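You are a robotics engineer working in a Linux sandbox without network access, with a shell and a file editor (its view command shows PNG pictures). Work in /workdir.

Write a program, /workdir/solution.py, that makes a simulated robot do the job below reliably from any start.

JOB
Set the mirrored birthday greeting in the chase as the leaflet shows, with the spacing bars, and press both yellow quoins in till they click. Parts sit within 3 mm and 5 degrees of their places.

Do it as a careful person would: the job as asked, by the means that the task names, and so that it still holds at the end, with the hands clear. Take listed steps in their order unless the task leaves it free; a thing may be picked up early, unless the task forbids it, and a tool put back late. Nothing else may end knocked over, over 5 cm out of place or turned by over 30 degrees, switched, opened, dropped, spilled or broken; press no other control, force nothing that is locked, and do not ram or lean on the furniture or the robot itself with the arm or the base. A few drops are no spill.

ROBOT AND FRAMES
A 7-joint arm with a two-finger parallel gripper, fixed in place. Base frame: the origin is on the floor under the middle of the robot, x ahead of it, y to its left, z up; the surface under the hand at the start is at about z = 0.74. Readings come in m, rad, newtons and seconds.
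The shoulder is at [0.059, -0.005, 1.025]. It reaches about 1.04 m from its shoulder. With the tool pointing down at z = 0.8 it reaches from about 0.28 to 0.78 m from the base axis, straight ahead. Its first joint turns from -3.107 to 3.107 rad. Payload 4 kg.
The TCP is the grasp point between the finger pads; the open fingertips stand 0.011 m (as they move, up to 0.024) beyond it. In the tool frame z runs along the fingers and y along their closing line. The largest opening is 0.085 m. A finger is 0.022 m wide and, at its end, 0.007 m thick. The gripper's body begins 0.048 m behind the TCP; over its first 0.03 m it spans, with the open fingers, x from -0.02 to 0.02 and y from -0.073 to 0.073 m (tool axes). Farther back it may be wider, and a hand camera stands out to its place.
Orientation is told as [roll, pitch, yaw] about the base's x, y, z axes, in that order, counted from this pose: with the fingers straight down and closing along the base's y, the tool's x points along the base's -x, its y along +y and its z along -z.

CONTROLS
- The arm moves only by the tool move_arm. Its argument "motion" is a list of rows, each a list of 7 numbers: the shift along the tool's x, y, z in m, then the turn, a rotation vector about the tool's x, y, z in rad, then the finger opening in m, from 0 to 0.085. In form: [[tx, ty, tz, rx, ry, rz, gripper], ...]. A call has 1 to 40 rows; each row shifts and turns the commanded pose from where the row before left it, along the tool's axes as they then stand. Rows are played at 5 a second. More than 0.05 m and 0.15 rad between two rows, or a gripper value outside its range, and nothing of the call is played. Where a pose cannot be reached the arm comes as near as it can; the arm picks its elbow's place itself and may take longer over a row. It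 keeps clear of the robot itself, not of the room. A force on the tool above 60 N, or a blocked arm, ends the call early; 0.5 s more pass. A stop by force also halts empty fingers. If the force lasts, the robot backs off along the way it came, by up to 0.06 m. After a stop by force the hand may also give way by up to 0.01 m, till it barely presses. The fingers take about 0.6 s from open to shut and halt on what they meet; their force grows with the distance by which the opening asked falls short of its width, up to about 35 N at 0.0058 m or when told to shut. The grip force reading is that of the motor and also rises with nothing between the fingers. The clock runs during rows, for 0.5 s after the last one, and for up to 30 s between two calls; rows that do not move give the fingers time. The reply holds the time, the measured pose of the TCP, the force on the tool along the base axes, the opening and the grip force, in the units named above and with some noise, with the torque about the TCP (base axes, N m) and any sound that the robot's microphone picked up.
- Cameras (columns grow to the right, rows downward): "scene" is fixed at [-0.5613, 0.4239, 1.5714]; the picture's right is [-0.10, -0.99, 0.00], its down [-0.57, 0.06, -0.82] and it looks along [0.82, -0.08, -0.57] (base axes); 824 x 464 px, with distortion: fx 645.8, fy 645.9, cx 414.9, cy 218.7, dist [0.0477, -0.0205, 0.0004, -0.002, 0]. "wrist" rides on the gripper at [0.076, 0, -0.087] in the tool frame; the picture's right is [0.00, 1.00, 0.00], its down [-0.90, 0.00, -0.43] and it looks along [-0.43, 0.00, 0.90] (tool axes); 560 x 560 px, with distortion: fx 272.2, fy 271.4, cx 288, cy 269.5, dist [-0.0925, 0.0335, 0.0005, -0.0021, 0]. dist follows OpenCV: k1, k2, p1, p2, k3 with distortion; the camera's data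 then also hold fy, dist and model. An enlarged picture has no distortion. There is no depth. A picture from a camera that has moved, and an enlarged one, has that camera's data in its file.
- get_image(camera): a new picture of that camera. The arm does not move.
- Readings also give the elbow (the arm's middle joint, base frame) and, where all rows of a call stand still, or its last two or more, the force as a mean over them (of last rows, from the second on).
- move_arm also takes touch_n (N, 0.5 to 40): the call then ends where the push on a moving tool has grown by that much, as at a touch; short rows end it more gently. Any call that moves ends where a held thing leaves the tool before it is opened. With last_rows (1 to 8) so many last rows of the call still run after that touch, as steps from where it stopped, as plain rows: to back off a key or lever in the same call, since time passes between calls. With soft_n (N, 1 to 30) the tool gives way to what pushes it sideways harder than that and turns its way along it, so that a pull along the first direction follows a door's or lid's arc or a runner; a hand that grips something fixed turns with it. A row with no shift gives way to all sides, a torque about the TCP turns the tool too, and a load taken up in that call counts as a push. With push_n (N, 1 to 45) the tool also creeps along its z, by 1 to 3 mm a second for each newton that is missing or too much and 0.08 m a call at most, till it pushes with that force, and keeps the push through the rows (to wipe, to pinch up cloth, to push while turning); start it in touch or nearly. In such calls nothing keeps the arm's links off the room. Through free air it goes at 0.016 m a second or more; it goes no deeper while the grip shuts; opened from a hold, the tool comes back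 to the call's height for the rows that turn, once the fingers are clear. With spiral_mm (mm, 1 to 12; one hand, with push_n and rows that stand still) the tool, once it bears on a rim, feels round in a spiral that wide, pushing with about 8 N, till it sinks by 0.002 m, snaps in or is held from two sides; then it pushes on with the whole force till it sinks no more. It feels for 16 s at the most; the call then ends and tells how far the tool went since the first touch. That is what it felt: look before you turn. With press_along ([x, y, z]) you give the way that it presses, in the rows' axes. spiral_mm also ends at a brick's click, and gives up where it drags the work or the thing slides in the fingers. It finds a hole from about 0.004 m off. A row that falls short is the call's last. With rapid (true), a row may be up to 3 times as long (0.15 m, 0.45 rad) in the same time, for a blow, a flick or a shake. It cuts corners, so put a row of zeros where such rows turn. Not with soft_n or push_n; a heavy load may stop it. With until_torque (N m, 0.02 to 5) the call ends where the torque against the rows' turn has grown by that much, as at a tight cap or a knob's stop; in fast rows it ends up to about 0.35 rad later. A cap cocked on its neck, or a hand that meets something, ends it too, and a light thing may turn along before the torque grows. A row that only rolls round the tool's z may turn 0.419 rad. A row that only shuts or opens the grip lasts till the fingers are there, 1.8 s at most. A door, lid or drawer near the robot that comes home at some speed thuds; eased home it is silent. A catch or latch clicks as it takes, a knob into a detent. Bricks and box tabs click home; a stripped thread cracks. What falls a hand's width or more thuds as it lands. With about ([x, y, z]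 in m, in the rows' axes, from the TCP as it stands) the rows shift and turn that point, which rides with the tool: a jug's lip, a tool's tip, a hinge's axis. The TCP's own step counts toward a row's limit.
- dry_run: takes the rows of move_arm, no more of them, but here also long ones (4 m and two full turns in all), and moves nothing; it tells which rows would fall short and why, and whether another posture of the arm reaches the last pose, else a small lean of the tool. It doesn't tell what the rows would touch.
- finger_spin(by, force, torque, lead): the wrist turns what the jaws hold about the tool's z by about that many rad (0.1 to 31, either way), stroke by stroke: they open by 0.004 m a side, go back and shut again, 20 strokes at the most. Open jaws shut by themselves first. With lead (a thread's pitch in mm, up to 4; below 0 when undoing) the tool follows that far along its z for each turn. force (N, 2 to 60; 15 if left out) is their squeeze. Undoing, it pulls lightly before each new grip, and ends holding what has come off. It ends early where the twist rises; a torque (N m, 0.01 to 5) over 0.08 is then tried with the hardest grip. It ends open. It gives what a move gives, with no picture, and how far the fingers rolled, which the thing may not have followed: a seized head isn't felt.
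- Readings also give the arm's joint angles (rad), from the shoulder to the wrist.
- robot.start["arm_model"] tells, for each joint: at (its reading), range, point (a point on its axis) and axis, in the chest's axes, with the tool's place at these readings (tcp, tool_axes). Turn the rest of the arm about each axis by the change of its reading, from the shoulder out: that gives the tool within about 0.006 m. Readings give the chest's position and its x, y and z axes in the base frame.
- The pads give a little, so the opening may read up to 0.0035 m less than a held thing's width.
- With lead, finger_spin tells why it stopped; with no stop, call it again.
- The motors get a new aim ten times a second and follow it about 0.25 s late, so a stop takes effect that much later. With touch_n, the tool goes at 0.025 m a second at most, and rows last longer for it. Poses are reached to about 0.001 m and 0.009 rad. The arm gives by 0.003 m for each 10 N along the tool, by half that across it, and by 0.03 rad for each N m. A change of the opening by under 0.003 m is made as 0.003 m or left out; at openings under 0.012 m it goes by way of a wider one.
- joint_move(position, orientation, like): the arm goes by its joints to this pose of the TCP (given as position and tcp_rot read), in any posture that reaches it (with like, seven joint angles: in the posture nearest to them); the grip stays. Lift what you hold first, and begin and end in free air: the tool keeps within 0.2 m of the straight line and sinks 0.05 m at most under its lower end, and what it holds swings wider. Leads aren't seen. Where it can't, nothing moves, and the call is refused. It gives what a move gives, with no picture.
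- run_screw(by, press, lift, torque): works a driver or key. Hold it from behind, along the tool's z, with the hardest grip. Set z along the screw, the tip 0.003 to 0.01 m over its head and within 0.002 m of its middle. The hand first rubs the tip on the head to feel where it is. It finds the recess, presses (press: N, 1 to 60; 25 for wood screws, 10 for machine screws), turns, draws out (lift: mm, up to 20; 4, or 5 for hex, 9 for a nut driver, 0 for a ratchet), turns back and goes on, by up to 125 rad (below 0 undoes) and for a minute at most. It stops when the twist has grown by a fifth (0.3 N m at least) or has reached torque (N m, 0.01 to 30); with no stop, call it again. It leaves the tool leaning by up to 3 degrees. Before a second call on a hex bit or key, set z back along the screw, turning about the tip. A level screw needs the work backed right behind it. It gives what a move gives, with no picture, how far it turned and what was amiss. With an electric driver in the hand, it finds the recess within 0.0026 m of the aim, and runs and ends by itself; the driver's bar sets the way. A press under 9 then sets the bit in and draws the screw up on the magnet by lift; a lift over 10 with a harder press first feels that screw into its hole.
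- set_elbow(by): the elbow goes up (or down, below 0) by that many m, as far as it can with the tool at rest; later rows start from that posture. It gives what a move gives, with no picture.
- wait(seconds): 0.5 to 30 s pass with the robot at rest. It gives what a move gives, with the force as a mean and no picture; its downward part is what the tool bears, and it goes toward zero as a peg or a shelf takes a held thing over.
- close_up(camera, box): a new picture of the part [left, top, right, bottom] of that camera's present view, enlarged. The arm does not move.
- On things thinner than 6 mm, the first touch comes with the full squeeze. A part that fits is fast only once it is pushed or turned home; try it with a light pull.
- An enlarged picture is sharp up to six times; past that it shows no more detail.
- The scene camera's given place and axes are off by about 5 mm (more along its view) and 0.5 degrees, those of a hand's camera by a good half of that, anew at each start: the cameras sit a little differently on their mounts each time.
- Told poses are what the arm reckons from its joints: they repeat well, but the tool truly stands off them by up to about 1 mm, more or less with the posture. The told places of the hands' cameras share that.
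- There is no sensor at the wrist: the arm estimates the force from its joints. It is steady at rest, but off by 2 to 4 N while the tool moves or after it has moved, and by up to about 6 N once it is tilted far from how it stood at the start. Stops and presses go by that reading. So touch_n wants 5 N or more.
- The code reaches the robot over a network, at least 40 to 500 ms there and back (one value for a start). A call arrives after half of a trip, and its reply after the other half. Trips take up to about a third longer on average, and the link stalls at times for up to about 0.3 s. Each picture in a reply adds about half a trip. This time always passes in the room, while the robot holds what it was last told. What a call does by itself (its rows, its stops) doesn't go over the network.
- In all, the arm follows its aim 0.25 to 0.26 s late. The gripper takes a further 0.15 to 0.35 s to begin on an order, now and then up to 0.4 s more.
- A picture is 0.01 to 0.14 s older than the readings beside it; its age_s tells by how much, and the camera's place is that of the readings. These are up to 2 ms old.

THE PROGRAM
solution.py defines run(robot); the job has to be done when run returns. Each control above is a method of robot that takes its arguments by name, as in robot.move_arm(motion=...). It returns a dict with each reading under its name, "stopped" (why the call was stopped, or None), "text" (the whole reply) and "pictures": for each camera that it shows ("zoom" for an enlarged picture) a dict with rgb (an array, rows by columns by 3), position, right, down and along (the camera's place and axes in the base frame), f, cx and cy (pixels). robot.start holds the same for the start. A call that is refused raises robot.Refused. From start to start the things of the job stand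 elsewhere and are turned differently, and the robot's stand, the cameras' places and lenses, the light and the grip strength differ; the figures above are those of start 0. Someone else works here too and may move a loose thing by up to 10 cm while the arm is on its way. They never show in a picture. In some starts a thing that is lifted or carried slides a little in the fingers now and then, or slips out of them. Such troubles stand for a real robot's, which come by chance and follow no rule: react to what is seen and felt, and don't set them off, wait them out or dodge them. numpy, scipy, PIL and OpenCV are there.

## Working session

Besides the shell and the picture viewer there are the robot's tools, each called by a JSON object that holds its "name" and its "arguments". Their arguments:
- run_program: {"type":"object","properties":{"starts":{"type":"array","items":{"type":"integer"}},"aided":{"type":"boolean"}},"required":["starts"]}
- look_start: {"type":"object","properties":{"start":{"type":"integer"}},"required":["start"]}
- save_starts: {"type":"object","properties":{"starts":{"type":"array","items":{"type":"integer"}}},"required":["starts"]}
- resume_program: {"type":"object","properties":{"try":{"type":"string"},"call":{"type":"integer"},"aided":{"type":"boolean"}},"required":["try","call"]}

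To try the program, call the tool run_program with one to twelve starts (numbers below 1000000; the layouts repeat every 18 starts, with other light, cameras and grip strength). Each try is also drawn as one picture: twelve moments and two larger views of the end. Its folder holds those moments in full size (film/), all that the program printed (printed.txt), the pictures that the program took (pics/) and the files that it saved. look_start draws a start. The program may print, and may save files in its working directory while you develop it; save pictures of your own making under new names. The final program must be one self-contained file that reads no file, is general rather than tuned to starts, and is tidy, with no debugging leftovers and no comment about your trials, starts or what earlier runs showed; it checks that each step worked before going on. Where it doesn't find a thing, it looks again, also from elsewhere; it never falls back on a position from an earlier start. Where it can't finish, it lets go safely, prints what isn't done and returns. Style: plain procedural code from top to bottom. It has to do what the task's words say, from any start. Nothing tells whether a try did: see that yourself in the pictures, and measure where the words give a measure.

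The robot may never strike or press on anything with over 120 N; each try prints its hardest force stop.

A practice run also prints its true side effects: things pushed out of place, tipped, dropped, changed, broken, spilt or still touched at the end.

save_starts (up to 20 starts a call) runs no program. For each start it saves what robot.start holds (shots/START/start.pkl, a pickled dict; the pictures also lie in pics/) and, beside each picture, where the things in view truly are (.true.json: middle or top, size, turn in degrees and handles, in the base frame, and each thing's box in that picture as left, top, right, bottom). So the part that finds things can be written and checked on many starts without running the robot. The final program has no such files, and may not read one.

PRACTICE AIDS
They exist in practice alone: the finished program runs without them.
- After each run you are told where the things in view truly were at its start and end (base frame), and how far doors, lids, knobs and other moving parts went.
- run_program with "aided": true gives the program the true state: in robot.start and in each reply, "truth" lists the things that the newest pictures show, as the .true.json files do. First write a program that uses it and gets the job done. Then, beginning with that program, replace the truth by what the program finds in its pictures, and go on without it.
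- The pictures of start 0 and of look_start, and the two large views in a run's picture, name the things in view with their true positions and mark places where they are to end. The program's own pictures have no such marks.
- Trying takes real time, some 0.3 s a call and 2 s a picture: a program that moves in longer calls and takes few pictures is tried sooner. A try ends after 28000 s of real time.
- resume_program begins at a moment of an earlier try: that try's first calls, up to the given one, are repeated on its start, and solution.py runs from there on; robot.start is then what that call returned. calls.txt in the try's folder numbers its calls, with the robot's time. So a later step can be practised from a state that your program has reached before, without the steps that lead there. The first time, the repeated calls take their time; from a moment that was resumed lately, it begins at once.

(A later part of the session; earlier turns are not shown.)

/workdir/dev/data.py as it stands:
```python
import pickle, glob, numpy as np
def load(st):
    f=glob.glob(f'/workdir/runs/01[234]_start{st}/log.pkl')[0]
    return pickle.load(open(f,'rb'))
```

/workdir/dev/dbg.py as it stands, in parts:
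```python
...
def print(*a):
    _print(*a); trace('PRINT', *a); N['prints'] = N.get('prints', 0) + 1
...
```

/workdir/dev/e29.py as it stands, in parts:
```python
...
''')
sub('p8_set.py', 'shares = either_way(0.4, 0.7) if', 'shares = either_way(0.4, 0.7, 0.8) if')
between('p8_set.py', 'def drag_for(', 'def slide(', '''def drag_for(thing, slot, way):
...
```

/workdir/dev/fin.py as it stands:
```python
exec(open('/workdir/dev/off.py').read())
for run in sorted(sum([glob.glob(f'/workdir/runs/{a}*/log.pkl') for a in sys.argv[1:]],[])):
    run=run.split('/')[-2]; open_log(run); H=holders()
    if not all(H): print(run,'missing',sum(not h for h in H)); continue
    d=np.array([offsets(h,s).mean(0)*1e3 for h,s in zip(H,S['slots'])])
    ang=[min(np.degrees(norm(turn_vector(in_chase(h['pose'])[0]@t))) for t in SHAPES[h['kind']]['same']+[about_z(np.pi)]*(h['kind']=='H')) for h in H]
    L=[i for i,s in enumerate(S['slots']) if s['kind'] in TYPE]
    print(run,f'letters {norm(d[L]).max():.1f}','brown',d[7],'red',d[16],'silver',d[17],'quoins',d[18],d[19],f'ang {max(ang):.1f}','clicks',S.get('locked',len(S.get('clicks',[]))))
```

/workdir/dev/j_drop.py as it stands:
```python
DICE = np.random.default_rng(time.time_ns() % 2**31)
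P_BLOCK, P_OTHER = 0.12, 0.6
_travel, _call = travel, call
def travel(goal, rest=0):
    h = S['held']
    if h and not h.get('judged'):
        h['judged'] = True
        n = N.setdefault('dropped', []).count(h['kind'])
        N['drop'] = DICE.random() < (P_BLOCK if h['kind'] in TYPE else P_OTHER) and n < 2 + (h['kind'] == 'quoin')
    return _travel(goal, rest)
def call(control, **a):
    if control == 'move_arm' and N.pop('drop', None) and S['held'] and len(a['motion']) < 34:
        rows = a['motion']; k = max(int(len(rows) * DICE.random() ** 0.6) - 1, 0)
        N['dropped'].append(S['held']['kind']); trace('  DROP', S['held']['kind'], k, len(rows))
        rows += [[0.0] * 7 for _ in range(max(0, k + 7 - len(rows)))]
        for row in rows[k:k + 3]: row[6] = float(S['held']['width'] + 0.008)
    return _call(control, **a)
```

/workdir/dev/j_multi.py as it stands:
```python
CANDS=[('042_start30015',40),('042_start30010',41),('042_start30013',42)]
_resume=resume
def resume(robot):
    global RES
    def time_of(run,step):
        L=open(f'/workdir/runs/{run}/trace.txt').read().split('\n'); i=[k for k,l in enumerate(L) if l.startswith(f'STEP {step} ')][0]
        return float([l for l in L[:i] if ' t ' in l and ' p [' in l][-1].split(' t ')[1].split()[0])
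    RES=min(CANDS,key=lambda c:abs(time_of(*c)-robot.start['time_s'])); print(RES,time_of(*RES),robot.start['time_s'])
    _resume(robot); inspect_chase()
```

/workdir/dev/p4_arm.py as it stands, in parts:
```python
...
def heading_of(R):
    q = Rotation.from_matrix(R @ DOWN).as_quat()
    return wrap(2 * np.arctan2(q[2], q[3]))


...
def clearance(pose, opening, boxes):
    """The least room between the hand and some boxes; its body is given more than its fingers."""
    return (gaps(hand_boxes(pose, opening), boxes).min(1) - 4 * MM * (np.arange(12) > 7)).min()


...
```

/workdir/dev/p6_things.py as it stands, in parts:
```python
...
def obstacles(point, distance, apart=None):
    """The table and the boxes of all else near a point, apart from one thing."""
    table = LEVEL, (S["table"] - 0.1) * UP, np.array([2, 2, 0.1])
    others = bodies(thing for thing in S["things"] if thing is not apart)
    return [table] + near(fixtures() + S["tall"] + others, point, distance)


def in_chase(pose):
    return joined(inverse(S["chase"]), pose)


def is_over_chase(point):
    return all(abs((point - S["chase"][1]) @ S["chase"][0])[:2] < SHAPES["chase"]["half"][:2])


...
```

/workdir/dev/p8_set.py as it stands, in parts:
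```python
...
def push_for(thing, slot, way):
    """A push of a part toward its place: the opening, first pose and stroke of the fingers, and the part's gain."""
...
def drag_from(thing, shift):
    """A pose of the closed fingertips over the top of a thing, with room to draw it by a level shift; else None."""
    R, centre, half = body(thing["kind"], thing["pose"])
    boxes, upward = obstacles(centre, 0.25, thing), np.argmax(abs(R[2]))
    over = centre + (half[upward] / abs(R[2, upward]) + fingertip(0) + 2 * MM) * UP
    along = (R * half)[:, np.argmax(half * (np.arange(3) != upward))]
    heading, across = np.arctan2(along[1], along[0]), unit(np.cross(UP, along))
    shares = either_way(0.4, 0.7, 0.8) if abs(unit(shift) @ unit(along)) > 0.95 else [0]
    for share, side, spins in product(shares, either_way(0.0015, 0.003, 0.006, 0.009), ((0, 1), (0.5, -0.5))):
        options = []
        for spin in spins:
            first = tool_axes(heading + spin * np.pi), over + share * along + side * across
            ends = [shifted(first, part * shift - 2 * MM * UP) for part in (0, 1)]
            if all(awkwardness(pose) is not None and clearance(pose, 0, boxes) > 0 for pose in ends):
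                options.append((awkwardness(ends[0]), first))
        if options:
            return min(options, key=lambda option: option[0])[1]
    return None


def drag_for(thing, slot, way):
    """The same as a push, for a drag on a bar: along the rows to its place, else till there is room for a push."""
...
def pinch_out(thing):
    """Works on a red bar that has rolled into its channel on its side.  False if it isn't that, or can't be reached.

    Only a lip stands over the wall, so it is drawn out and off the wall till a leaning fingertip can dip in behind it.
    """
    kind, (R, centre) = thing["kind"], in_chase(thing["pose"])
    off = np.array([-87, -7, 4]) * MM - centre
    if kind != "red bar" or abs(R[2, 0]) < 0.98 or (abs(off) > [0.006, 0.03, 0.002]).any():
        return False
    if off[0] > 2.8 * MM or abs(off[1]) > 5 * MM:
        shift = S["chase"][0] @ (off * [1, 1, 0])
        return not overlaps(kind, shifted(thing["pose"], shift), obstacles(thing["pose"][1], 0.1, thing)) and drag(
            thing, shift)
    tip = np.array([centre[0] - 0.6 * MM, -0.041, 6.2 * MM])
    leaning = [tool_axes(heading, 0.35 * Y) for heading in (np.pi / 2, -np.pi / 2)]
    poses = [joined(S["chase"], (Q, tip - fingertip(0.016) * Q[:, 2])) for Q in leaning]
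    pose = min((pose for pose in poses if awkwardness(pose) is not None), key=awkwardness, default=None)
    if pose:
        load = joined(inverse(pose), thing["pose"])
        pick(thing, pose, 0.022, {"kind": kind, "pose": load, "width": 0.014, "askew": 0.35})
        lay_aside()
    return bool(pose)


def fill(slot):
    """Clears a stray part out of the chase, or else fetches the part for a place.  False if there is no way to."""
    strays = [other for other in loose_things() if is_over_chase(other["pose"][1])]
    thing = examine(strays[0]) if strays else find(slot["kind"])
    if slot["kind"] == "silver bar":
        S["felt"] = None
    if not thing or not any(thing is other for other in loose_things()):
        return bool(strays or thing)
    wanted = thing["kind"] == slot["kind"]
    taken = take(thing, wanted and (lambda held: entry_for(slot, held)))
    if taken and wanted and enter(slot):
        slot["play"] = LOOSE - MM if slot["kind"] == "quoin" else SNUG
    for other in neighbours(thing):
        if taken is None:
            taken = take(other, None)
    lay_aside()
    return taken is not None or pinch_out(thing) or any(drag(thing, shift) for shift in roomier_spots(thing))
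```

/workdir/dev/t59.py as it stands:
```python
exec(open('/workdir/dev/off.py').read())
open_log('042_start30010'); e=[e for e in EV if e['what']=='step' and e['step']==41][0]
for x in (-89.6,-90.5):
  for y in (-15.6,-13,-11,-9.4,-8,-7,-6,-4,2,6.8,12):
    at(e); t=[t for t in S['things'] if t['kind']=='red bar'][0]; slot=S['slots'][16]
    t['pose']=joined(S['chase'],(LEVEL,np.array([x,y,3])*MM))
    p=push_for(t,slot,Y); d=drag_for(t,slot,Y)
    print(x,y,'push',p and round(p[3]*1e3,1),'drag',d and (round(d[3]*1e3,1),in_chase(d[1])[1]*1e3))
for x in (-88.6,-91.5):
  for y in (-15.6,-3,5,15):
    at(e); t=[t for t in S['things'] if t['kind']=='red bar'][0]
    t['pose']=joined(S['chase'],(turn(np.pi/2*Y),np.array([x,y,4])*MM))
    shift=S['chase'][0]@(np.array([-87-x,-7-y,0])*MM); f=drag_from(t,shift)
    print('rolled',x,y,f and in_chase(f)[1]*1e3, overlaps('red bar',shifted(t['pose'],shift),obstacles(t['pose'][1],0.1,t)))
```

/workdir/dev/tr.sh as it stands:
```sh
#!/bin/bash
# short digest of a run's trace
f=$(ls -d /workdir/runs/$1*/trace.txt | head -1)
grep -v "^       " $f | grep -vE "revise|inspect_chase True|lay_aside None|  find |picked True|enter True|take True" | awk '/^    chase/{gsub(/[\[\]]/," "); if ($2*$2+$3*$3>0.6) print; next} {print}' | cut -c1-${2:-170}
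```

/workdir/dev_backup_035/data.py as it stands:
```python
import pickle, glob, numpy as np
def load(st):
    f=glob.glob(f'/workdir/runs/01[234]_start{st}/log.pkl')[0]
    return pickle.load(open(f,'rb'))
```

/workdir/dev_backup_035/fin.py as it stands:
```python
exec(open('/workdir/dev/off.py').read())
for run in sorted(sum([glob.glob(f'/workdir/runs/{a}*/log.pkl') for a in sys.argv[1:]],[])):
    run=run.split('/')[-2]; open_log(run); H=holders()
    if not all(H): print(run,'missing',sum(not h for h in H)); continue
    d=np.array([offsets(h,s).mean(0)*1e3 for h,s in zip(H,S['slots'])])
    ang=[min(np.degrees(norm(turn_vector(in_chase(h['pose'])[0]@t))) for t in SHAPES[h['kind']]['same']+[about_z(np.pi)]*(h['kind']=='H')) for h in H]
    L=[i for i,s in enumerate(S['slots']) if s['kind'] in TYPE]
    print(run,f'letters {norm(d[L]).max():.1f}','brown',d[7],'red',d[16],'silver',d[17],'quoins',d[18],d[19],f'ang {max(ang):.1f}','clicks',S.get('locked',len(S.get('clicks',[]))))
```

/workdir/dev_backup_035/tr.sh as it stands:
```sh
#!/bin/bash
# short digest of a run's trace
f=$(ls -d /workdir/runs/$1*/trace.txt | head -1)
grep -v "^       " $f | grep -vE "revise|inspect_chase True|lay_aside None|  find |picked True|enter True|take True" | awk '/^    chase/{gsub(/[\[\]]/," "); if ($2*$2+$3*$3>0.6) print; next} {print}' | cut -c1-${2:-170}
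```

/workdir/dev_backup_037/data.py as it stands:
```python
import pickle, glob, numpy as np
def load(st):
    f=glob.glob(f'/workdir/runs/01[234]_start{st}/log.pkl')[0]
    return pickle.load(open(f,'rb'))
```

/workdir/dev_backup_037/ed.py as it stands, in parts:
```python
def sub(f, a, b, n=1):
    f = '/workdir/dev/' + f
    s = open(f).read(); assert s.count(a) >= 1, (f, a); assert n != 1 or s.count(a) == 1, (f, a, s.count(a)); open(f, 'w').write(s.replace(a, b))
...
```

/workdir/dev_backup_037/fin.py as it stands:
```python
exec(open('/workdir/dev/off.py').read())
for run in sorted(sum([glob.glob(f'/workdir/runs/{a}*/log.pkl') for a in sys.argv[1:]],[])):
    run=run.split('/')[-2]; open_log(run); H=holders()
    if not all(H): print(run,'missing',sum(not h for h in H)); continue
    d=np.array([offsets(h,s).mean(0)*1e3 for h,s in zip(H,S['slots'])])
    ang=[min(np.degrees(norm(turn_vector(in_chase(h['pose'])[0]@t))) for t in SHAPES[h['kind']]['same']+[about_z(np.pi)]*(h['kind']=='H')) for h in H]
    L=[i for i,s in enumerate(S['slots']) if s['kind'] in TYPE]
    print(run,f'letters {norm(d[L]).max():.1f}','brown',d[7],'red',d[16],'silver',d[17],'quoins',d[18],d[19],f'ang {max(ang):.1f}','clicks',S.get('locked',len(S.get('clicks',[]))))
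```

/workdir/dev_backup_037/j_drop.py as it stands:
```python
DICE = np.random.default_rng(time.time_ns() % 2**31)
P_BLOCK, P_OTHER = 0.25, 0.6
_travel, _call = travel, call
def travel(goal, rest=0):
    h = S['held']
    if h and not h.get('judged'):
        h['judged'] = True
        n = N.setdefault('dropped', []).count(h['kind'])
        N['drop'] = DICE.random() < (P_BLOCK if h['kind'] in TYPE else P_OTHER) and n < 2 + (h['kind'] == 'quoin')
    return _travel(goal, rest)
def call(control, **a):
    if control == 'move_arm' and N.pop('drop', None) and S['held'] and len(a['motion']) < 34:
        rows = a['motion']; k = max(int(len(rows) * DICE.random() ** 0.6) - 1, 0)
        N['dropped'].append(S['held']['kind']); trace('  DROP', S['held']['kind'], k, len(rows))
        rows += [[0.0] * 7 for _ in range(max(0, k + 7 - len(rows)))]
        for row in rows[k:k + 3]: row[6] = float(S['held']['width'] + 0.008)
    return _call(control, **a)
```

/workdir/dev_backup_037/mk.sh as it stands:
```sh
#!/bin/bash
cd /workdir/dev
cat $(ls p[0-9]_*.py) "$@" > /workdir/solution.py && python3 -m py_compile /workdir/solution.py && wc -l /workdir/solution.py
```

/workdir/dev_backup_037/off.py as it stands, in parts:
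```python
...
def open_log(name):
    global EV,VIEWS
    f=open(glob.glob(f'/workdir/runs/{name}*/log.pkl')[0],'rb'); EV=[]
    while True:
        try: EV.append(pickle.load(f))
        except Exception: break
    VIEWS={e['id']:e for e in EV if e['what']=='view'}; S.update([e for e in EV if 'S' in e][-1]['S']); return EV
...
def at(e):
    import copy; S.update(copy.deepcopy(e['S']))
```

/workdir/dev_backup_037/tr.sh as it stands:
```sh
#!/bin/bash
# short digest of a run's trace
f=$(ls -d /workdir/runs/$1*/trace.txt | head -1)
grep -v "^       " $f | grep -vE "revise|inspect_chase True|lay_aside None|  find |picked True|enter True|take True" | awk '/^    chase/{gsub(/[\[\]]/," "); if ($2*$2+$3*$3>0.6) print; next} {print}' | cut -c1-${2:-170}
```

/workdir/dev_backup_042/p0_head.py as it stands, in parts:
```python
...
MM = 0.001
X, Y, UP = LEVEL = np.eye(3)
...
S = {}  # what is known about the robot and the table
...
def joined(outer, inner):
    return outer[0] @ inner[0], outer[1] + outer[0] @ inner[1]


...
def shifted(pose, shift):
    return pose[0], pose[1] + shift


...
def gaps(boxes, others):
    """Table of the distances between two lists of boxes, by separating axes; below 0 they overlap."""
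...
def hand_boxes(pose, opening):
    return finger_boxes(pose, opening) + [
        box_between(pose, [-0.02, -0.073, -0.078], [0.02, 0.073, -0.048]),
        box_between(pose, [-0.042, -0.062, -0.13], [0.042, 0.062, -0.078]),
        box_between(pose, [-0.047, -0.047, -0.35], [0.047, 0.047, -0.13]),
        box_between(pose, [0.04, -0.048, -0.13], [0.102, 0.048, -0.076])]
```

```bash
cd /workdir/dev; ./tr.sh 046 | head -32; echo ======; ./tr.sh 047 | head -16; grep -A14 "^STEP 41 " ../runs/047_start30010/trace.txt | cut -c1-190; echo ======; ./tr.sh 048 | head -64
```

```text
PRINT ('042_start30015', 40) 1793.6 1793.8
RESUME /workdir/runs/042_start30015/log.pkl 40
STEP 40 call 803 slot 16 red bar None None cpu 1
  examine red:0.95 in(-88.0,-3.1,4.0) y34.3 t90
  take None
  pick red:0.95 in(-88.0,-3.1,4.0) y34.3 t90 lean 20 w 14 open 22 askew 0.35 tip [-2.17 37.91  1.13]
    load 4 True shift [ 0.14 -0.05  1.58] turn [ 0.01 -1.64  0.46]
  pinch_out True
STEP 41 call 820 slot 16 red bar None None cpu 6
  examine red:0.76 at(336.2,494.1,17.2) y-10.4 t90
  pick red:0.76 at(336.2,494.1,17.2) y-10.4 t90 lean 1 w 14 open 32 askew 0 tip [2. 0. 0.]
  enter False
    load 9 True shift [-0.6   0.35  0.93] turn [ 0.01 -0.7   0.05]
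  tip_off None
STEP 42 call 839 slot 16 red bar None None cpu 9
  examine red:0.81 at(370.7,577.1,7.3) y-130.3 t1
  pick red:0.81 at(370.7,577.1,7.3) y-130.3 t1 lean 1 w 16 open 28 askew 0 tip [ 0.  38.   0.5]
PRINT The red bar slipped out of the fingers.
  enter False
STEP 43 call 852 slot 16 red bar None None cpu 12
  examine None
  examine red:0.83 at(439.6,598.7,7.4) y52.6 t0
  pick red:0.83 at(439.6,598.7,7.4) y52.6 t0 lean 0 w 16 open 34 askew 0 tip [  0. -38.  -1.]
PRINT The red bar slipped out of the fingers.
  picked False
  take False
STEP 44 call 872 slot 16 red bar None None cpu 14
  examine red:0.86 at(455.3,597.7,8.2) y74.3 t90
  pick red:0.86 at(455.3,597.7,8.2) y74.3 t90 lean 0 w 14 open 32 askew 0 tip [2. 0. 0.]
  enter False
    load 26 True shift [-0.51  1.02  0.26] turn [ 0.01 -0.34  0.09]
  tip_off None
======
PRINT ('042_start30010', 41) 1591.7 1591.8
RESUME /workdir/runs/042_start30010/log.pkl 41
STEP 41 call 773 slot 16 red bar red:0.90 in(-88.7,-9.4,3.0) y179.9 t0 [  0.82 -25.     0.  ] cpu 3
  push_for None
  drag_for 0.0032790835156361817
STEP 42 call 782 slot 16 red bar red:0.90 in(-88.8,-9.3,3.0) y179.7 t0 [  0.52 -24.94   0.  ] cpu 5
  push_for None
  drag_for 0.003194320408058386
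STEP 43 call 791 slot 16 red bar red:0.92 in(-88.9,-9.3,3.0) y179.7 t0 [  0.48 -24.98   0.  ] cpu 7
  push_for None
  drag_for 0.003240858774320503
STEP 44 call 800 slot 16 red bar red:0.93 in(-89.0,-9.3,3.0) y179.8 t0 [  0.42 -24.92   0.  ] cpu 9
  push_for None
  drag_for 0.003182069805726072
STEP 45 call 809 slot 16 red bar red:0.91 in(-89.0,-9.3,3.0) y179.7 t0 [  0.4  -24.97   0.  ] cpu 11
  push_for None
STEP 41 call 773 slot 16 red bar red:0.90 in(-88.7,-9.4,3.0) y179.9 t0 [  0.82 -25.     0.  ] cpu 3
  push_for None
  drag_for 0.0032790835156361817
       774 move 9 t 1603.1 p [-91.4  -9.2  50.4] F [-0.5, 1.4, 2.5] w 0.0 j [-0.21  0.13]  
       775 move 5 touch_n=7 t 1604.7 p [-91.8  -8.8  36. ] F [-0.2, 0.6, 2.7] w 0.0 j [-0.2   0.13]  
       776 move 6 touch_n=6 t 1606.6 p [-92.   -9.1  33.9] F [-1.0, -0.4, 2.5] w 0.0 j [-0.2   0.13] stopped in row 6: the force on the tool changed by as much as was aske 
       777 move 6 t 1608.4 p [-92.5  -6.2  33.9] F [-2.9, 1.2, 8.0] w 0.0 j [-0.2   0.13]  
       778 move 4 t 1609.8 p [-92.4  -5.5  63.6] F [0.1, 1.2, 1.2] w 0.0 j [-0.21  0.13]  
       779 move 11 t 1613.4 p [529.9 135.6 911.7] F [0.7, 0.3, 1.7] w 0.0851 j [-0.26  0.38]  
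       781 move 10 t 1616.2 p [424.  242.5 913. ] F [1.4, 0.9, 1.7] w 0.0851 j [-0.28  0.06]  
    chase [ 0.21 -0.24] 0.03
    revise [2, 3] 0.27 1.5s 22 > 22 *:1.01 in(-65.5,39.8,6.5) y0.1 t0 | Y:1.01 in(-67.6,-8.4,6.5) y-0.1 t0 | P:1.00 in(7.1,39.9,6.5) y0.0 t0 | *:0.98 in(83.8,39.9,6.5) y0.1 t0 | Y:0.98 in(-3
  inspect_chase True
STEP 42 call 782 slot 16 red bar red:0.90 in(-88.8,-9.3,3.0) y179.7 t0 [  0.52 -24.94   0.  ] cpu 5
  push_for None
======
PRINT ('042_start30013', 42) 1913.2 1913.5
RESUME /workdir/runs/042_start30013/log.pkl 42
STEP 42 call 824 slot 16 red bar None None cpu 6
  examine red:0.97 in(-87.9,5.3,4.0) y162.6 t90
  take None
  drag True
  pinch_out True
STEP 43 call 843 slot 10 R R:0.85 in(53.1,-9.5,6.5) y0.5 t0 [-0.02 -1.21 -0.01] cpu 15
  push_for (0, array([ 53.13, -42.51,   3.99]), array([0.  , 5.91, 0.  ]), -90)
STEP 44 call 855 slot 13 D D:0.88 in(-15.4,-9.6,6.5) y0.3 t0 [-0.51 -1.27 -0.  ] cpu 19
  push_for (0, array([-13.42, -41.11,   9.5 ]), array([0.  , 4.51, 0.  ]), -90)
STEP 45 call 869 slot 14 A A:0.94 in(-41.5,-9.8,6.5) y0.2 t0 [-0.56 -1.47 -0.  ] cpu 23
  push_for (0, array([-41.49, -41.32,   9.5 ]), array([ 0.  ,  4.72, -0.  ]), -90)
STEP 46 call 881 slot 15 Y Y:0.94 in(-68.0,-10.3,6.5) y0.4 t0 [-0.6  -2.01 -0.  ] cpu 27
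  push_for (0, array([-65.98, -41.83,   4.  ]), array([ 0.  ,  5.23, -0.  ]), -90)
STEP 47 call 895 slot 16 red bar None None cpu 32
  examine red:0.90 in(-87.9,-6.7,4.0) y161.4 t90
  pick red:0.90 in(-87.9,-6.7,4.0) y161.4 t90 lean 23 w 14 open 32 askew 0.4 tip [-3. 38.  0.]
PRINT The red bar slipped out of the fingers.
  picked False
  take False
STEP 48 call 912 slot 16 red bar None None cpu 59
  examine red:0.99 in(-91.0,-6.6,4.0) y162.8 t90
  take None
  drag True
  pinch_out True
STEP 49 call 929 slot 16 red bar None None cpu 103
  examine red:0.94 in(-88.0,-6.7,4.0) y162.4 t90
  pick red:0.94 in(-88.0,-6.7,4.0) y162.4 t90 lean 23 w 14 open 32 askew 0.4 tip [-3. 38.  0.]
PRINT The red bar slipped out of the fingers.
  picked False
  take False
STEP 50 call 946 slot 16 red bar None None cpu 129
  examine red:0.96 in(-89.3,-6.9,4.0) y160.3 t90
  take None
  pick red:0.96 in(-89.3,-6.9,4.0) y160.3 t90 lean 20 w 14 open 22 askew 0.35 tip [-2.17 34.15 -0.41]
PRINT The red bar slipped out of the fingers.
  picked False
  pinch_out True
STEP 51 call 963 slot 16 red bar None None cpu 138
  examine red:0.95 in(-88.5,-7.4,4.0) y159.2 t90
  take None
  pick red:0.95 in(-88.5,-7.4,4.0) y159.2 t90 lean 20 w 14 open 22 askew 0.35 tip [-2.17 33.65  0.25]
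    load 52 True shift [0.3 0.9 0.8] turn [-0.01 -1.18 -0.36]
PRINT The red bar slipped out of the fingers.
  pinch_out True
STEP 52 call 981 slot 16 red bar None None cpu 147
  examine red:0.86 at(503.8,94.4,16.5) y85.9 t0
  pick red:0.86 at(503.8,94.4,16.5) y85.9 t0 lean 0 w 16 open 34 askew 0 tip [ 0. 38. -1.]
    load 59 True shift [0.13 0.13 0.33] turn [ 0.    0.26 -0.32]
    load 60 True shift [ 0.18  0.4  -0.27] turn [0.   0.66 0.16]
STEP 53 call 1000 slot 16 red bar red:0.97 in(-88.7,-4.4,3.0) y-179.9 t0 [  0.82 -20.04  -0.  ] cpu 151
  push_for (0.055, array([-84.69, -83.43,   9.5 ]), array([ 0.  , 15.53, -0.  ]), -180)
STEP 54 call 1008 slot 16 red bar red:0.99 in(-88.8,9.6,3.0) y180.0 t0 [ 0.82 -6.   -0.  ] cpu 153
  push_for (0, array([-88.75, -44.89,   9.5 ]), array([ 0.  ,  8.29, -0.  ]), -90)
STEP 55 call 1016 slot 17 silver bar None None cpu 155
  examine sil:0.88 at(528.7,-363.7,15.6) y89.0 t0
  pick sil:0.88 at(528.7,-363.7,15.6) y89.0 t0 lean 0 w 14 open 32 askew 0 tip [ 0.  0. -1.]
    load 69 True shift [ 0.6  -0.07  1.17] turn [-0.   -2.1  -0.04]
    load 70 True shift [ 0.22 -0.73  0.49] turn [-0.01 -0.64  0.07]
  feel_level 19.658566007181967
STEP 56 call 1041 slot 17 silver bar sil:1.02 in(0.3,-46.6,3.0) y-179.2 t0 [  0.19 -14.51  -0.01] cpu 159
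  push_for None
  drag_for 0.005486796814243432
```

```bash
cd /workdir/dev; cat > t60.py <<'EOF'
exec(open('/workdir/dev/off.py').read())
open_log('047_start30010'); e=[e for e in EV if e['what']=='step'][0]; at(e)
t=[t for t in S['things'] if t['kind']=='red bar'][0]; slot=S['slots'][16]
d=drag_for(t,slot,Y); print(in_chase(d[1])[1]*1e3, np.degrees(heading_of(in_chase(d[1])[0])))
boxes=obstacles(t['pose'][1],0.25,t); G=gaps(hand_boxes(shifted(d[1],-2*MM*UP),0),boxes)
for i in range(4):
    j=G[i].argmin(); print(i,round(G[i,j]*1e3,2),in_chase(boxes[j][:2])[1]*1e3,boxes[j][2]*1e3)
print([(o['kind'],in_chase(o['pose'])[1]*1e3) for o in S['things'] if is_over_chase(o['pose'][1]) and in_chase(o['pose'])[1][0]<-0.05])
EOF
python3 t60.py
```

```text
[-91.69  -9.37  36.22] -0.1302571723135883
0 0.0 [-105.5   -0.     0. ] [ 7.  71.6 10. ]
1 0.0 [-105.5   -0.     0. ] [ 7.  71.6 10. ]
2 0.26 [-67.47  -8.55   7.5 ] [13.  18.  11.5]
3 0.17 [-67.47  -8.55   7.5 ] [13.  18.  11.5]
[('Y', array([-67.47,  -8.55,   6.5 ])), ('*', array([-65.5 ,  39.65,   6.51])), ('red bar', array([-88.69,  -9.38,   3.  ]))]
```

```bash
cd /workdir/dev; cat > e30.py <<'EOF'
from ed import *
sub('p8_set.py', 'clearance(pose, 0, boxes) > 0 for pose in ends', 'clearance(pose, 0, boxes) > 0.4 * MM for pose in ends')
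sub('p8_set.py', '''    wanted = thing["kind"] == slot["kind"]
''', '''    if pinch_out(thing):
        return True
    wanted = thing["kind"] == slot["kind"]
''')
sub('p8_set.py', 'taken is not None or pinch_out(thing) or any', 'taken is not None or any')
sub('p8_set.py', 'np.array([-87, -7, 4])', 'np.array([-86.5, -7, 4])')
sub('p8_set.py', 'off[0] > 2.8 * MM', 'off[0] > 2.3 * MM')
EOF
python3 e30.py; python3 t60.py | head -5; python3 t59.py | grep -E "rolled|push None" | cut -c1-110; cat > t61.py <<'EOF'
exec(open('/workdir/dev/off.py').read())
for run,step in (('048_start30013',56),):
  open_log(run); e=[e for e in EV if e['what']=='step' and e['step']==step][0]
  for x in (-1,1):
    for y in (-50.6,-49.5,-48,-46.6,-44,-42.5,-41):
      at(e); t=[t for t in S['things'] if t['kind']=='silver bar'][0]; slot=S['slots'][17]
      t['pose']=joined(S['chase'],(LEVEL,np.array([x,y,3])*MM))
      p=push_for(t,slot,Y); d=drag_for(t,slot,Y)
      print(x,y,'push',p and round(p[3]*1e3,1),'drag',d and (round(d[3]*1e3,1),in_chase(d[1])[1]*1e3))
EOF
python3 t61.py; ./mk.sh dbg.py j_multi.py
```

```text
[-88.77 -42.98  36.22] -90.13025717231382
0 2.71 [-105.5   -0.     0. ] [ 7.  71.6 10. ]
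1 3.61 [ -0.  -64.6   0. ] [112.5   7.   10. ]
2 6.0 [-105.5   -0.     0. ] [ 7.  71.6 10. ]
3 5.41 [-67.47  -8.55   7.5 ] [13.  18.  11.5]
-89.6 -15.6 push None drag (np.float64(9.5), array([-86.6 , -49.2 ,  36.22]))
-89.6 -13 push None drag (np.float64(6.9), array([-86.6 , -46.6 ,  36.22]))
-89.6 -11 push None drag (np.float64(4.9), array([-89.6 , -44.6 ,  36.22]))
-89.6 -9.4 push None drag (np.float64(3.3), array([-89.6 , -43.  ,  36.22]))
-89.6 -8 push None drag (np.float64(1.9), array([-89.6 , -41.6 ,  36.22]))
-90.5 -15.6 push None drag (np.float64(9.5), array([-84.5 , -49.2 ,  36.22]))
-90.5 -13 push None drag (np.float64(6.9), array([-84.5 , -46.6 ,  36.22]))
-90.5 -11 push None drag (np.float64(4.9), array([-90.5 , -44.6 ,  36.22]))
-90.5 -9.4 push None drag (np.float64(3.3), array([-90.5 , -43.  ,  36.22]))
-90.5 -8 push None drag (np.float64(1.9), array([-90.5 , -41.6 ,  36.22]))
rolled -88.6 -15.6 [-94.6  -15.6   38.22] False
rolled -88.6 -3 [-94.6   -3.    38.22] False
rolled -88.6 5 [-94.6    5.    38.22] False
rolled -88.6 15 [-94.6   15.    38.22] False
rolled -91.5 -15.6 [-97.5  -15.6   38.22] False
rolled -91.5 -3 [-97.5   -3.    38.22] False
rolled -91.5 5 [-97.5    5.    38.22] False
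rolled -91.5 15 [-97.5   15.    38.22] False
-1 -50.6 push None drag (np.float64(9.5), array([ -1.  , -49.1 ,  36.22]))
-1 -49.5 push None drag (np.float64(8.4), array([ -1.  , -49.5 ,  36.22]))
-1 -48 push None drag (np.float64(6.9), array([ -1.  , -48.  ,  36.22]))
-1 -46.6 push None drag (np.float64(5.5), array([ -1.  , -46.6 ,  36.22]))
-1 -44 push None drag (np.float64(2.9), array([ -1.  , -44.  ,  36.22]))
-1 -42.5 push 9.1 drag (np.float64(1.4), array([ -1.  , -42.5 ,  36.22]))
-1 -41 push 7.6 drag None
1 -50.6 push None drag (np.float64(9.5), array([  1.  , -49.1 ,  36.22]))
1 -49.5 push None drag (np.float64(8.4), array([  1.  , -49.5 ,  36.22]))
1 -48 push None drag (np.float64(6.9), array([  1.  , -48.  ,  36.22]))
1 -46.6 push None drag (np.float64(5.5), array([  1.  , -46.6 ,  36.22]))
1 -44 push None drag (np.float64(2.9), array([  1.  , -44.  ,  36.22]))
1 -42.5 push 9.1 drag (np.float64(1.4), array([  1.  , -42.5 ,  36.22]))
1 -41 push 7.6 drag None
2176 /workdir/solution.py
```

{"name": "resume_program", "arguments": {"try": "042_start30010", "call": 768, "aided": true}}

```text
start 30010: the program ran to its end; ended at 1852 s after 125 calls; force stops 0; side effects: none; picture: runs/049_start30010/film.png
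truly, at the start (base frame, m): steel chase middle [0.571, 0.286, 0.75], turned -135.0 degrees; star block middle [0.738, 0.068, 0.761], turned -9.0 degrees; letter h block middle [0.319, 0.509, 0.761], turned -52.0 degrees; letter a block middle [0.326, 0.597, 0.761], turned -49.0 degrees; letter p block middle [0.381, 0.411, 0.761], turned -112.0 degrees; letter p block middle [0.661, 0.059, 0.761], turned -58.0 degrees; letter y block middle [0.285, 0.397, 0.761], turned -80.0 degrees; star block middle [0.459, 0.436, 0.761], turned 165.0 degrees; letter b block middle [0.347, 0.363, 0.761], turned -164.0 degrees; letter i block middle [0.224, 0.497, 0.761], turned -76.0 degrees; letter r block middle [0.681, 0.01, 0.761], turned 135.0 degrees; letter t block middle [0.262, 0.456, 0.761], turned -41.0 degrees; letter h block middle [0.371, 0.641, 0.758], turned 170.0 degrees; letter d block middle [0.604, 0.101, 0.761], turned 117.0 degrees; letter a block middle [0.18, 0.524, 0.758], turned -109.0 degrees; letter y block middle [0.47, 0.535, 0.758], turned 127.0 degrees
truly, at the end (base frame, m): steel chase middle [0.508, 0.222, 0.75], turned -135.0 degrees; star block middle [0.583, 0.241, 0.758], turned -135.0 degrees; letter h block middle [0.497, 0.154, 0.758], turned -135.0 degrees; letter a block middle [0.531, 0.257, 0.758], turned -135.0 degrees; letter p block middle [0.546, 0.204, 0.758], turned -135.0 degrees; letter p block middle [0.532, 0.189, 0.758], turned -135.0 degrees; letter y block middle [0.563, 0.221, 0.758], turned -135.0 degrees; star block middle [0.478, 0.135, 0.758], turned -135.0 degrees; letter b block middle [0.441, 0.166, 0.758], turned -135.0 degrees; letter i block middle [0.453, 0.178, 0.758], turned -135.0 degrees; letter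 r block middle [0.465, 0.191, 0.758], turned -135.0 degrees; letter t block middle [0.48, 0.206, 0.758], turned -135.0 degrees; letter h block middle [0.496, 0.221, 0.758], turned -135.0 degrees; letter d block middle [0.513, 0.239, 0.758], turned -135.0 degrees; letter a block middle [0.515, 0.172, 0.758], turned -135.0 degrees; letter y block middle [0.55, 0.276, 0.758], turned -135.0 degrees
('042_start30010', 41) 1591.7 1591.8
left: []
steps 52 calls 893 views 32 cpu 27
```

{"name": "resume_program", "arguments": {"try": "042_start30013", "call": 814, "aided": true}}

```text
start 30013: the program ran to its end; ended at 3415 s after 589 calls; force stops 0; side effects: none; picture: runs/050_start30013/film.png
truly, at the start (base frame, m): steel chase middle [0.492, -0.071, 0.75], turned -91.0 degrees; star block middle [0.344, -0.522, 0.752], turned -85.0 degrees; letter h block middle [0.504, 0.226, 0.761], turned -96.0 degrees; letter a block middle [0.402, 0.293, 0.761], turned -88.0 degrees; letter p block middle [0.576, 0.216, 0.761], turned -78.0 degrees; letter p block middle [0.306, -0.329, 0.752], turned 88.0 degrees; letter y block middle [0.573, 0.163, 0.761], turned -30.0 degrees; star block middle [0.506, 0.122, 0.761], turned -157.0 degrees; letter b block middle [0.568, 0.099, 0.761], turned -51.0 degrees; letter i block middle [0.484, 0.279, 0.761], turned -171.0 degrees; letter r block middle [0.314, -0.439, 0.752], turned -124.0 degrees; letter t block middle [0.55, 0.299, 0.761], turned 10.0 degrees; letter h block middle [0.629, 0.302, 0.752], turned -2.0 degrees; letter d block middle [0.41, -0.259, 0.761], turned -58.0 degrees; letter a block middle [0.434, 0.112, 0.761], turned 146.0 degrees; letter y block middle [0.45, 0.174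, 0.761], turned 147.0 degrees
truly, at the end (base frame, m): steel chase middle [0.492, -0.071, 0.75], turned -91.0 degrees; star block middle [0.533, -0.006, 0.758], turned -91.0 degrees; letter h block middle [0.531, -0.128, 0.758], turned -91.0 degrees; letter a block middle [0.484, -0.03, 0.758], turned -91.0 degrees; letter p block middle [0.532, -0.058, 0.758], turned -91.0 degrees; letter p block middle [0.531, -0.079, 0.758], turned -91.0 degrees; letter y block middle [0.532, -0.034, 0.758], turned -91.0 degrees; star block middle [0.53, -0.155, 0.758], turned -91.0 degrees; letter b block middle [0.482, -0.158, 0.758], turned -91.0 degrees; letter i block middle [0.482, -0.141, 0.758], turned 89.0 degrees; letter r block middle [0.483, -0.124, 0.758], turned -91.0 degrees; letter t block middle [0.483, -0.102, 0.758], turned -91.0 degrees; letter h block middle [0.483, -0.08, 0.758], turned -91.0 degrees; letter d block middle [0.484, -0.056, 0.758], turned -91.0 degrees; letter a block middle [0.531, -0.103, 0.758], turned -91.0 degrees; letter y block middle [0.485, -0.003, 0.758], turned -91.0 degrees
('042_start30013', 42) 1913.2 1913.5
The quoin slipped out of the fingers.
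left: []
steps 78 calls 1403 views 175 cpu 200
```

```bash
cd /workdir/dev; python3 fin.py 046 048 049 050; ./tr.sh 050 150 | grep -vE "push_for|    load|    chase" | head -120
```

```text
046_start30015 letters 0.4 brown [0.07 0.35 0.  ] red [ 0.57 -0.34  0.  ] silver [ 0.88 -0.08 -0.97] quoins [ 0.08 -0.42  0.01] [-0.07 -0.15  0.01] ang 1.1 clicks 2
048_start30013 letters 0.6 brown [-0.05  0.02 -0.  ] red [ 0.65 -0.25  0.  ] silver [-0.41  0.38 -0.01] quoins [ 0.04 -0.4  -0.01] [-0.16 -0.4  -0.  ] ang 0.6 clicks 2
049_start30010 letters 0.4 brown [-0.    0.1   0.01] red [ 1.08 -0.23  0.01] silver [0.98 0.26 0.01] quoins [ 0.29 -0.5   0.02] [ 0.1  -0.46  0.01] ang 0.6 clicks 2
050_start30013 letters 0.5 brown [-0.05  0.02 -0.  ] red [-0.08 -0.17  0.  ] silver [ 0.39  0.4  -0.  ] quoins [-0.01 -0.31 -0.01] [-0.1  -0.24 -0.  ] ang 0.7 clicks 2
PRINT ('042_start30013', 42) 1913.2 1913.5
RESUME /workdir/runs/042_start30013/log.pkl 42
STEP 42 call 824 slot 16 red bar None None cpu 5
  examine red:0.95 in(-87.9,5.0,4.0) y161.9 t90
  drag True
  pinch_out True
STEP 43 call 841 slot 10 R R:0.84 in(52.8,-9.9,6.5) y0.8 t0 [-0.43 -1.67 -0.01] cpu 10
STEP 44 call 855 slot 11 T T:0.93 in(31.1,-9.6,6.5) y0.2 t0 [-0.41 -1.25 -0.01] cpu 14
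STEP 45 call 867 slot 12 H H:0.93 in(9.0,-10.3,6.5) y0.5 t0 [-0.64 -1.97 -0.01] cpu 18
STEP 46 call 881 slot 13 D D:0.85 in(-15.9,-10.9,6.5) y0.4 t0 [-0.98 -2.54 -0.  ] cpu 22
STEP 47 call 895 slot 14 A A:0.93 in(-42.0,-11.1,6.5) y0.3 t0 [-1.04 -2.74 -0.  ] cpu 26
STEP 48 call 907 slot 15 Y Y:0.93 in(-68.8,-11.7,6.5) y0.1 t0 [-1.31 -3.33 -0.  ] cpu 30
STEP 49 call 924 slot 16 red bar None None cpu 34
  examine red:1.02 in(-90.4,-5.8,4.0) y162.7 t90
  drag True
  pinch_out True
STEP 50 call 944 slot 15 Y Y:0.88 in(-70.2,-8.7,6.5) y0.2 t0 [-2.77 -0.36 -0.  ] cpu 39
STEP 51 call 957 slot 15 Y Y:0.92 in(-70.2,-8.9,6.5) y0.2 t0 [-2.79 -0.51 -0.  ] cpu 43
STEP 52 call 968 slot 15 Y Y:0.93 in(-70.3,-9.1,6.5) y0.3 t0 [-2.86 -0.79 -0.  ] cpu 47
STEP 53 call 981 slot 15 Y Y:0.91 in(-70.2,-9.3,6.5) y0.3 t0 [-2.75 -0.92 -0.  ] cpu 51
STEP 54 call 994 slot 15 Y Y:0.92 in(-70.1,-9.1,6.5) y0.1 t0 [-2.6  -0.69 -0.  ] cpu 54
STEP 55 call 1006 slot 16 red bar None None cpu 59
  examine red:0.96 in(-91.0,-6.0,4.0) y160.9 t90
  drag True
  pinch_out True
STEP 56 call 1024 slot 16 red bar None None cpu 88
  examine red:0.91 in(-87.3,-6.9,4.0) y160.5 t90
  pick red:0.91 in(-87.3,-6.9,4.0) y160.5 t90 lean 20 w 14 open 22 askew 0.35 tip [-2.17 34.1   0.77]
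  pinch_out True
STEP 57 call 1045 slot 15 Y Y:0.93 in(-69.1,-9.4,6.5) y-0.8 t0 [-1.85 -1.22 -0.  ] cpu 94
STEP 58 call 1059 slot 16 red bar None None cpu 97
  examine red:0.77 at(512.9,113.1,17.5) y-28.9 t90
  pinch_out False
  pick red:0.77 at(512.9,113.1,17.5) y-28.9 t90 lean 1 w 14 open 32 askew 0 tip [2. 0. 0.]
  enter False
  tip_off None
STEP 59 call 1084 slot 16 red bar None None cpu 103
  examine red:0.76 at(622.0,264.9,8.8) y-163.8 t90
  pinch_out False
  pick red:0.76 at(622.0,264.9,8.8) y-163.8 t90 lean 0 w 14 open 20 askew 0 tip [2. 0. 0.]
  enter False
  tip_off None
STEP 60 call 1110 slot 16 red bar None None cpu 114
  examine red:0.75 at(629.0,175.5,8.1) y23.6 t90
  pinch_out False
  pick red:0.75 at(629.0,175.5,8.1) y23.6 t90 lean 0 w 14 open 32 askew 0 tip [ 2. -4.  0.]
  enter False
  tip_off None
STEP 61 call 1133 slot 16 red bar None None cpu 122
  examine red:0.79 at(423.9,-239.7,17.5) y72.6 t89
  pinch_out False
  pick red:0.79 at(423.9,-239.7,17.5) y72.6 t89 lean 1 w 14 open 32 askew 0 tip [2. 0. 0.]
  enter False
  tip_off None
STEP 62 call 1156 slot 16 red bar None None cpu 131
  examine red:0.75 at(629.2,-398.6,8.4) y-152.1 t89
  pinch_out False
  pick red:0.75 at(629.2,-398.6,8.4) y-152.1 t89 lean 1 w 14 open 32 askew 0 tip [2. 0. 0.]
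  enter False
  tip_off None
STEP 63 call 1181 slot 16 red bar None None cpu 138
  examine red:0.74 at(631.2,-310.5,8.3) y-131.2 t90
  pinch_out False
  pick red:0.74 at(631.2,-310.5,8.3) y-131.2 t90 lean 0 w 14 open 26 askew 0 tip [2. 0. 0.]
  enter False
  tip_off None
STEP 64 call 1205 slot 16 red bar None None cpu 148
  examine red:0.77 at(423.6,-510.7,8.4) y-70.8 t92
  pinch_out False
  pick red:0.77 at(423.6,-510.7,8.4) y-70.8 t92 lean 2 w 14 open 20 askew 0 tip [2. 4. 0.]
  enter False
  tip_off None
STEP 65 call 1228 slot 16 red bar None None cpu 162
  examine red:0.87 at(424.0,-509.9,7.3) y92.1 t2
  pinch_out False
  pick red:0.87 at(424.0,-509.9,7.3) y92.1 t2 lean 2 w 16 open 22 askew 0 tip [ 0. 38. -1.]
STEP 66 call 1248 slot 16 red bar red:0.98 in(-89.6,-4.0,3.0) y179.7 t0 [ -0.21 -19.6   -0.  ] cpu 167
STEP 67 call 1257 slot 16 red bar red:1.00 in(-89.8,9.5,3.0) y-179.7 t0 [-0.37 -6.1  -0.  ] cpu 169
STEP 68 call 1265 slot 17 silver bar None None cpu 170
  examine sil:0.87 at(528.8,-363.9,15.6) y89.0 t0
  pinch_out False
  pick sil:0.87 at(528.8,-363.9,15.6) y89.0 t0 lean 0 w 14 open 32 askew 0 tip [ 0.  0. -1.]
  feel_level 19.758566007182065
STEP 69 call 1289 slot 17 silver bar sil:1.02 in(0.6,-48.4,3.0) y-179.8 t0 [  0.59 -15.4   -0.01] cpu 174
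  drag_for 0.0072877929791758875
STEP 70 call 1298 slot 17 silver bar sil:0.99 in(0.5,-42.3,3.0) y178.5 t0 [  0.31 -11.54  -0.01] cpu 175
STEP 71 call 1306 slot 18 quoin None None cpu 177
  examine quo:0.90 at(412.4,-403.6,18.3) y134.6 t0
  pinch_out False
  pick quo:0.90 at(412.4,-403.6,18.3) y134.6 t0 lean 15 w 16 open 34 askew 0 tip [0. 0. 2.]
STEP 72 call 1328 slot 18 quoin quo:0.69 in(45.6,-48.9,6.4) y179.9 t4 [-0.42 -0.36  1.32] cpu 182
STEP 73 call 1336 slot 19 quoin None None cpu 184
  examine quo:0.89 at(421.7,-336.9,18.2) y109.2 t0
  pinch_out False
  pick quo:0.89 at(421.7,-336.9,18.2) y109.2 t0 lean 15 w 16 open 34 askew 0 tip [0. 0. 2.]
PRINT The quoin slipped out of the fingers.
  enter False
STEP 74 call 1354 slot 19 quoin None None cpu 188
  examine quo:0.80 in(-42.2,-49.4,12.4) y179.9 t44
  pinch_out False
  pick quo:0.80 in(-42.2,-49.4,12.4) y179.9 t44 lean 2 w 48 open 66 askew 0 tip [0.  0.  5.5]
  enter False
STEP 75 call 1372 slot 19 quoin None None cpu 194
  examine quo:0.89 at(484.6,-369.1,18.3) y149.8 t0
  pinch_out False
  pick quo:0.89 at(484.6,-369.1,18.3) y149.8 t0 lean 15 w 16 open 34 askew 0 tip [0. 0. 2.]
STEP 76 call 1394 slot 19 quoin quo:0.67 in(-45.6,-48.8,6.4) y179.9 t4 [ 0.37 -0.3   1.2 ] cpu 198
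PRINT left: []
PRINT steps 78 calls 1403 views 175 cpu 200
```

```bash
cd /workdir/dev; mkdir -p ../dev_backup_050 && cp p[0-9]_*.py ../dev_backup_050/; ./mk.sh dbg.py j_drop.py
```

```text
2184 /workdir/solution.py
```

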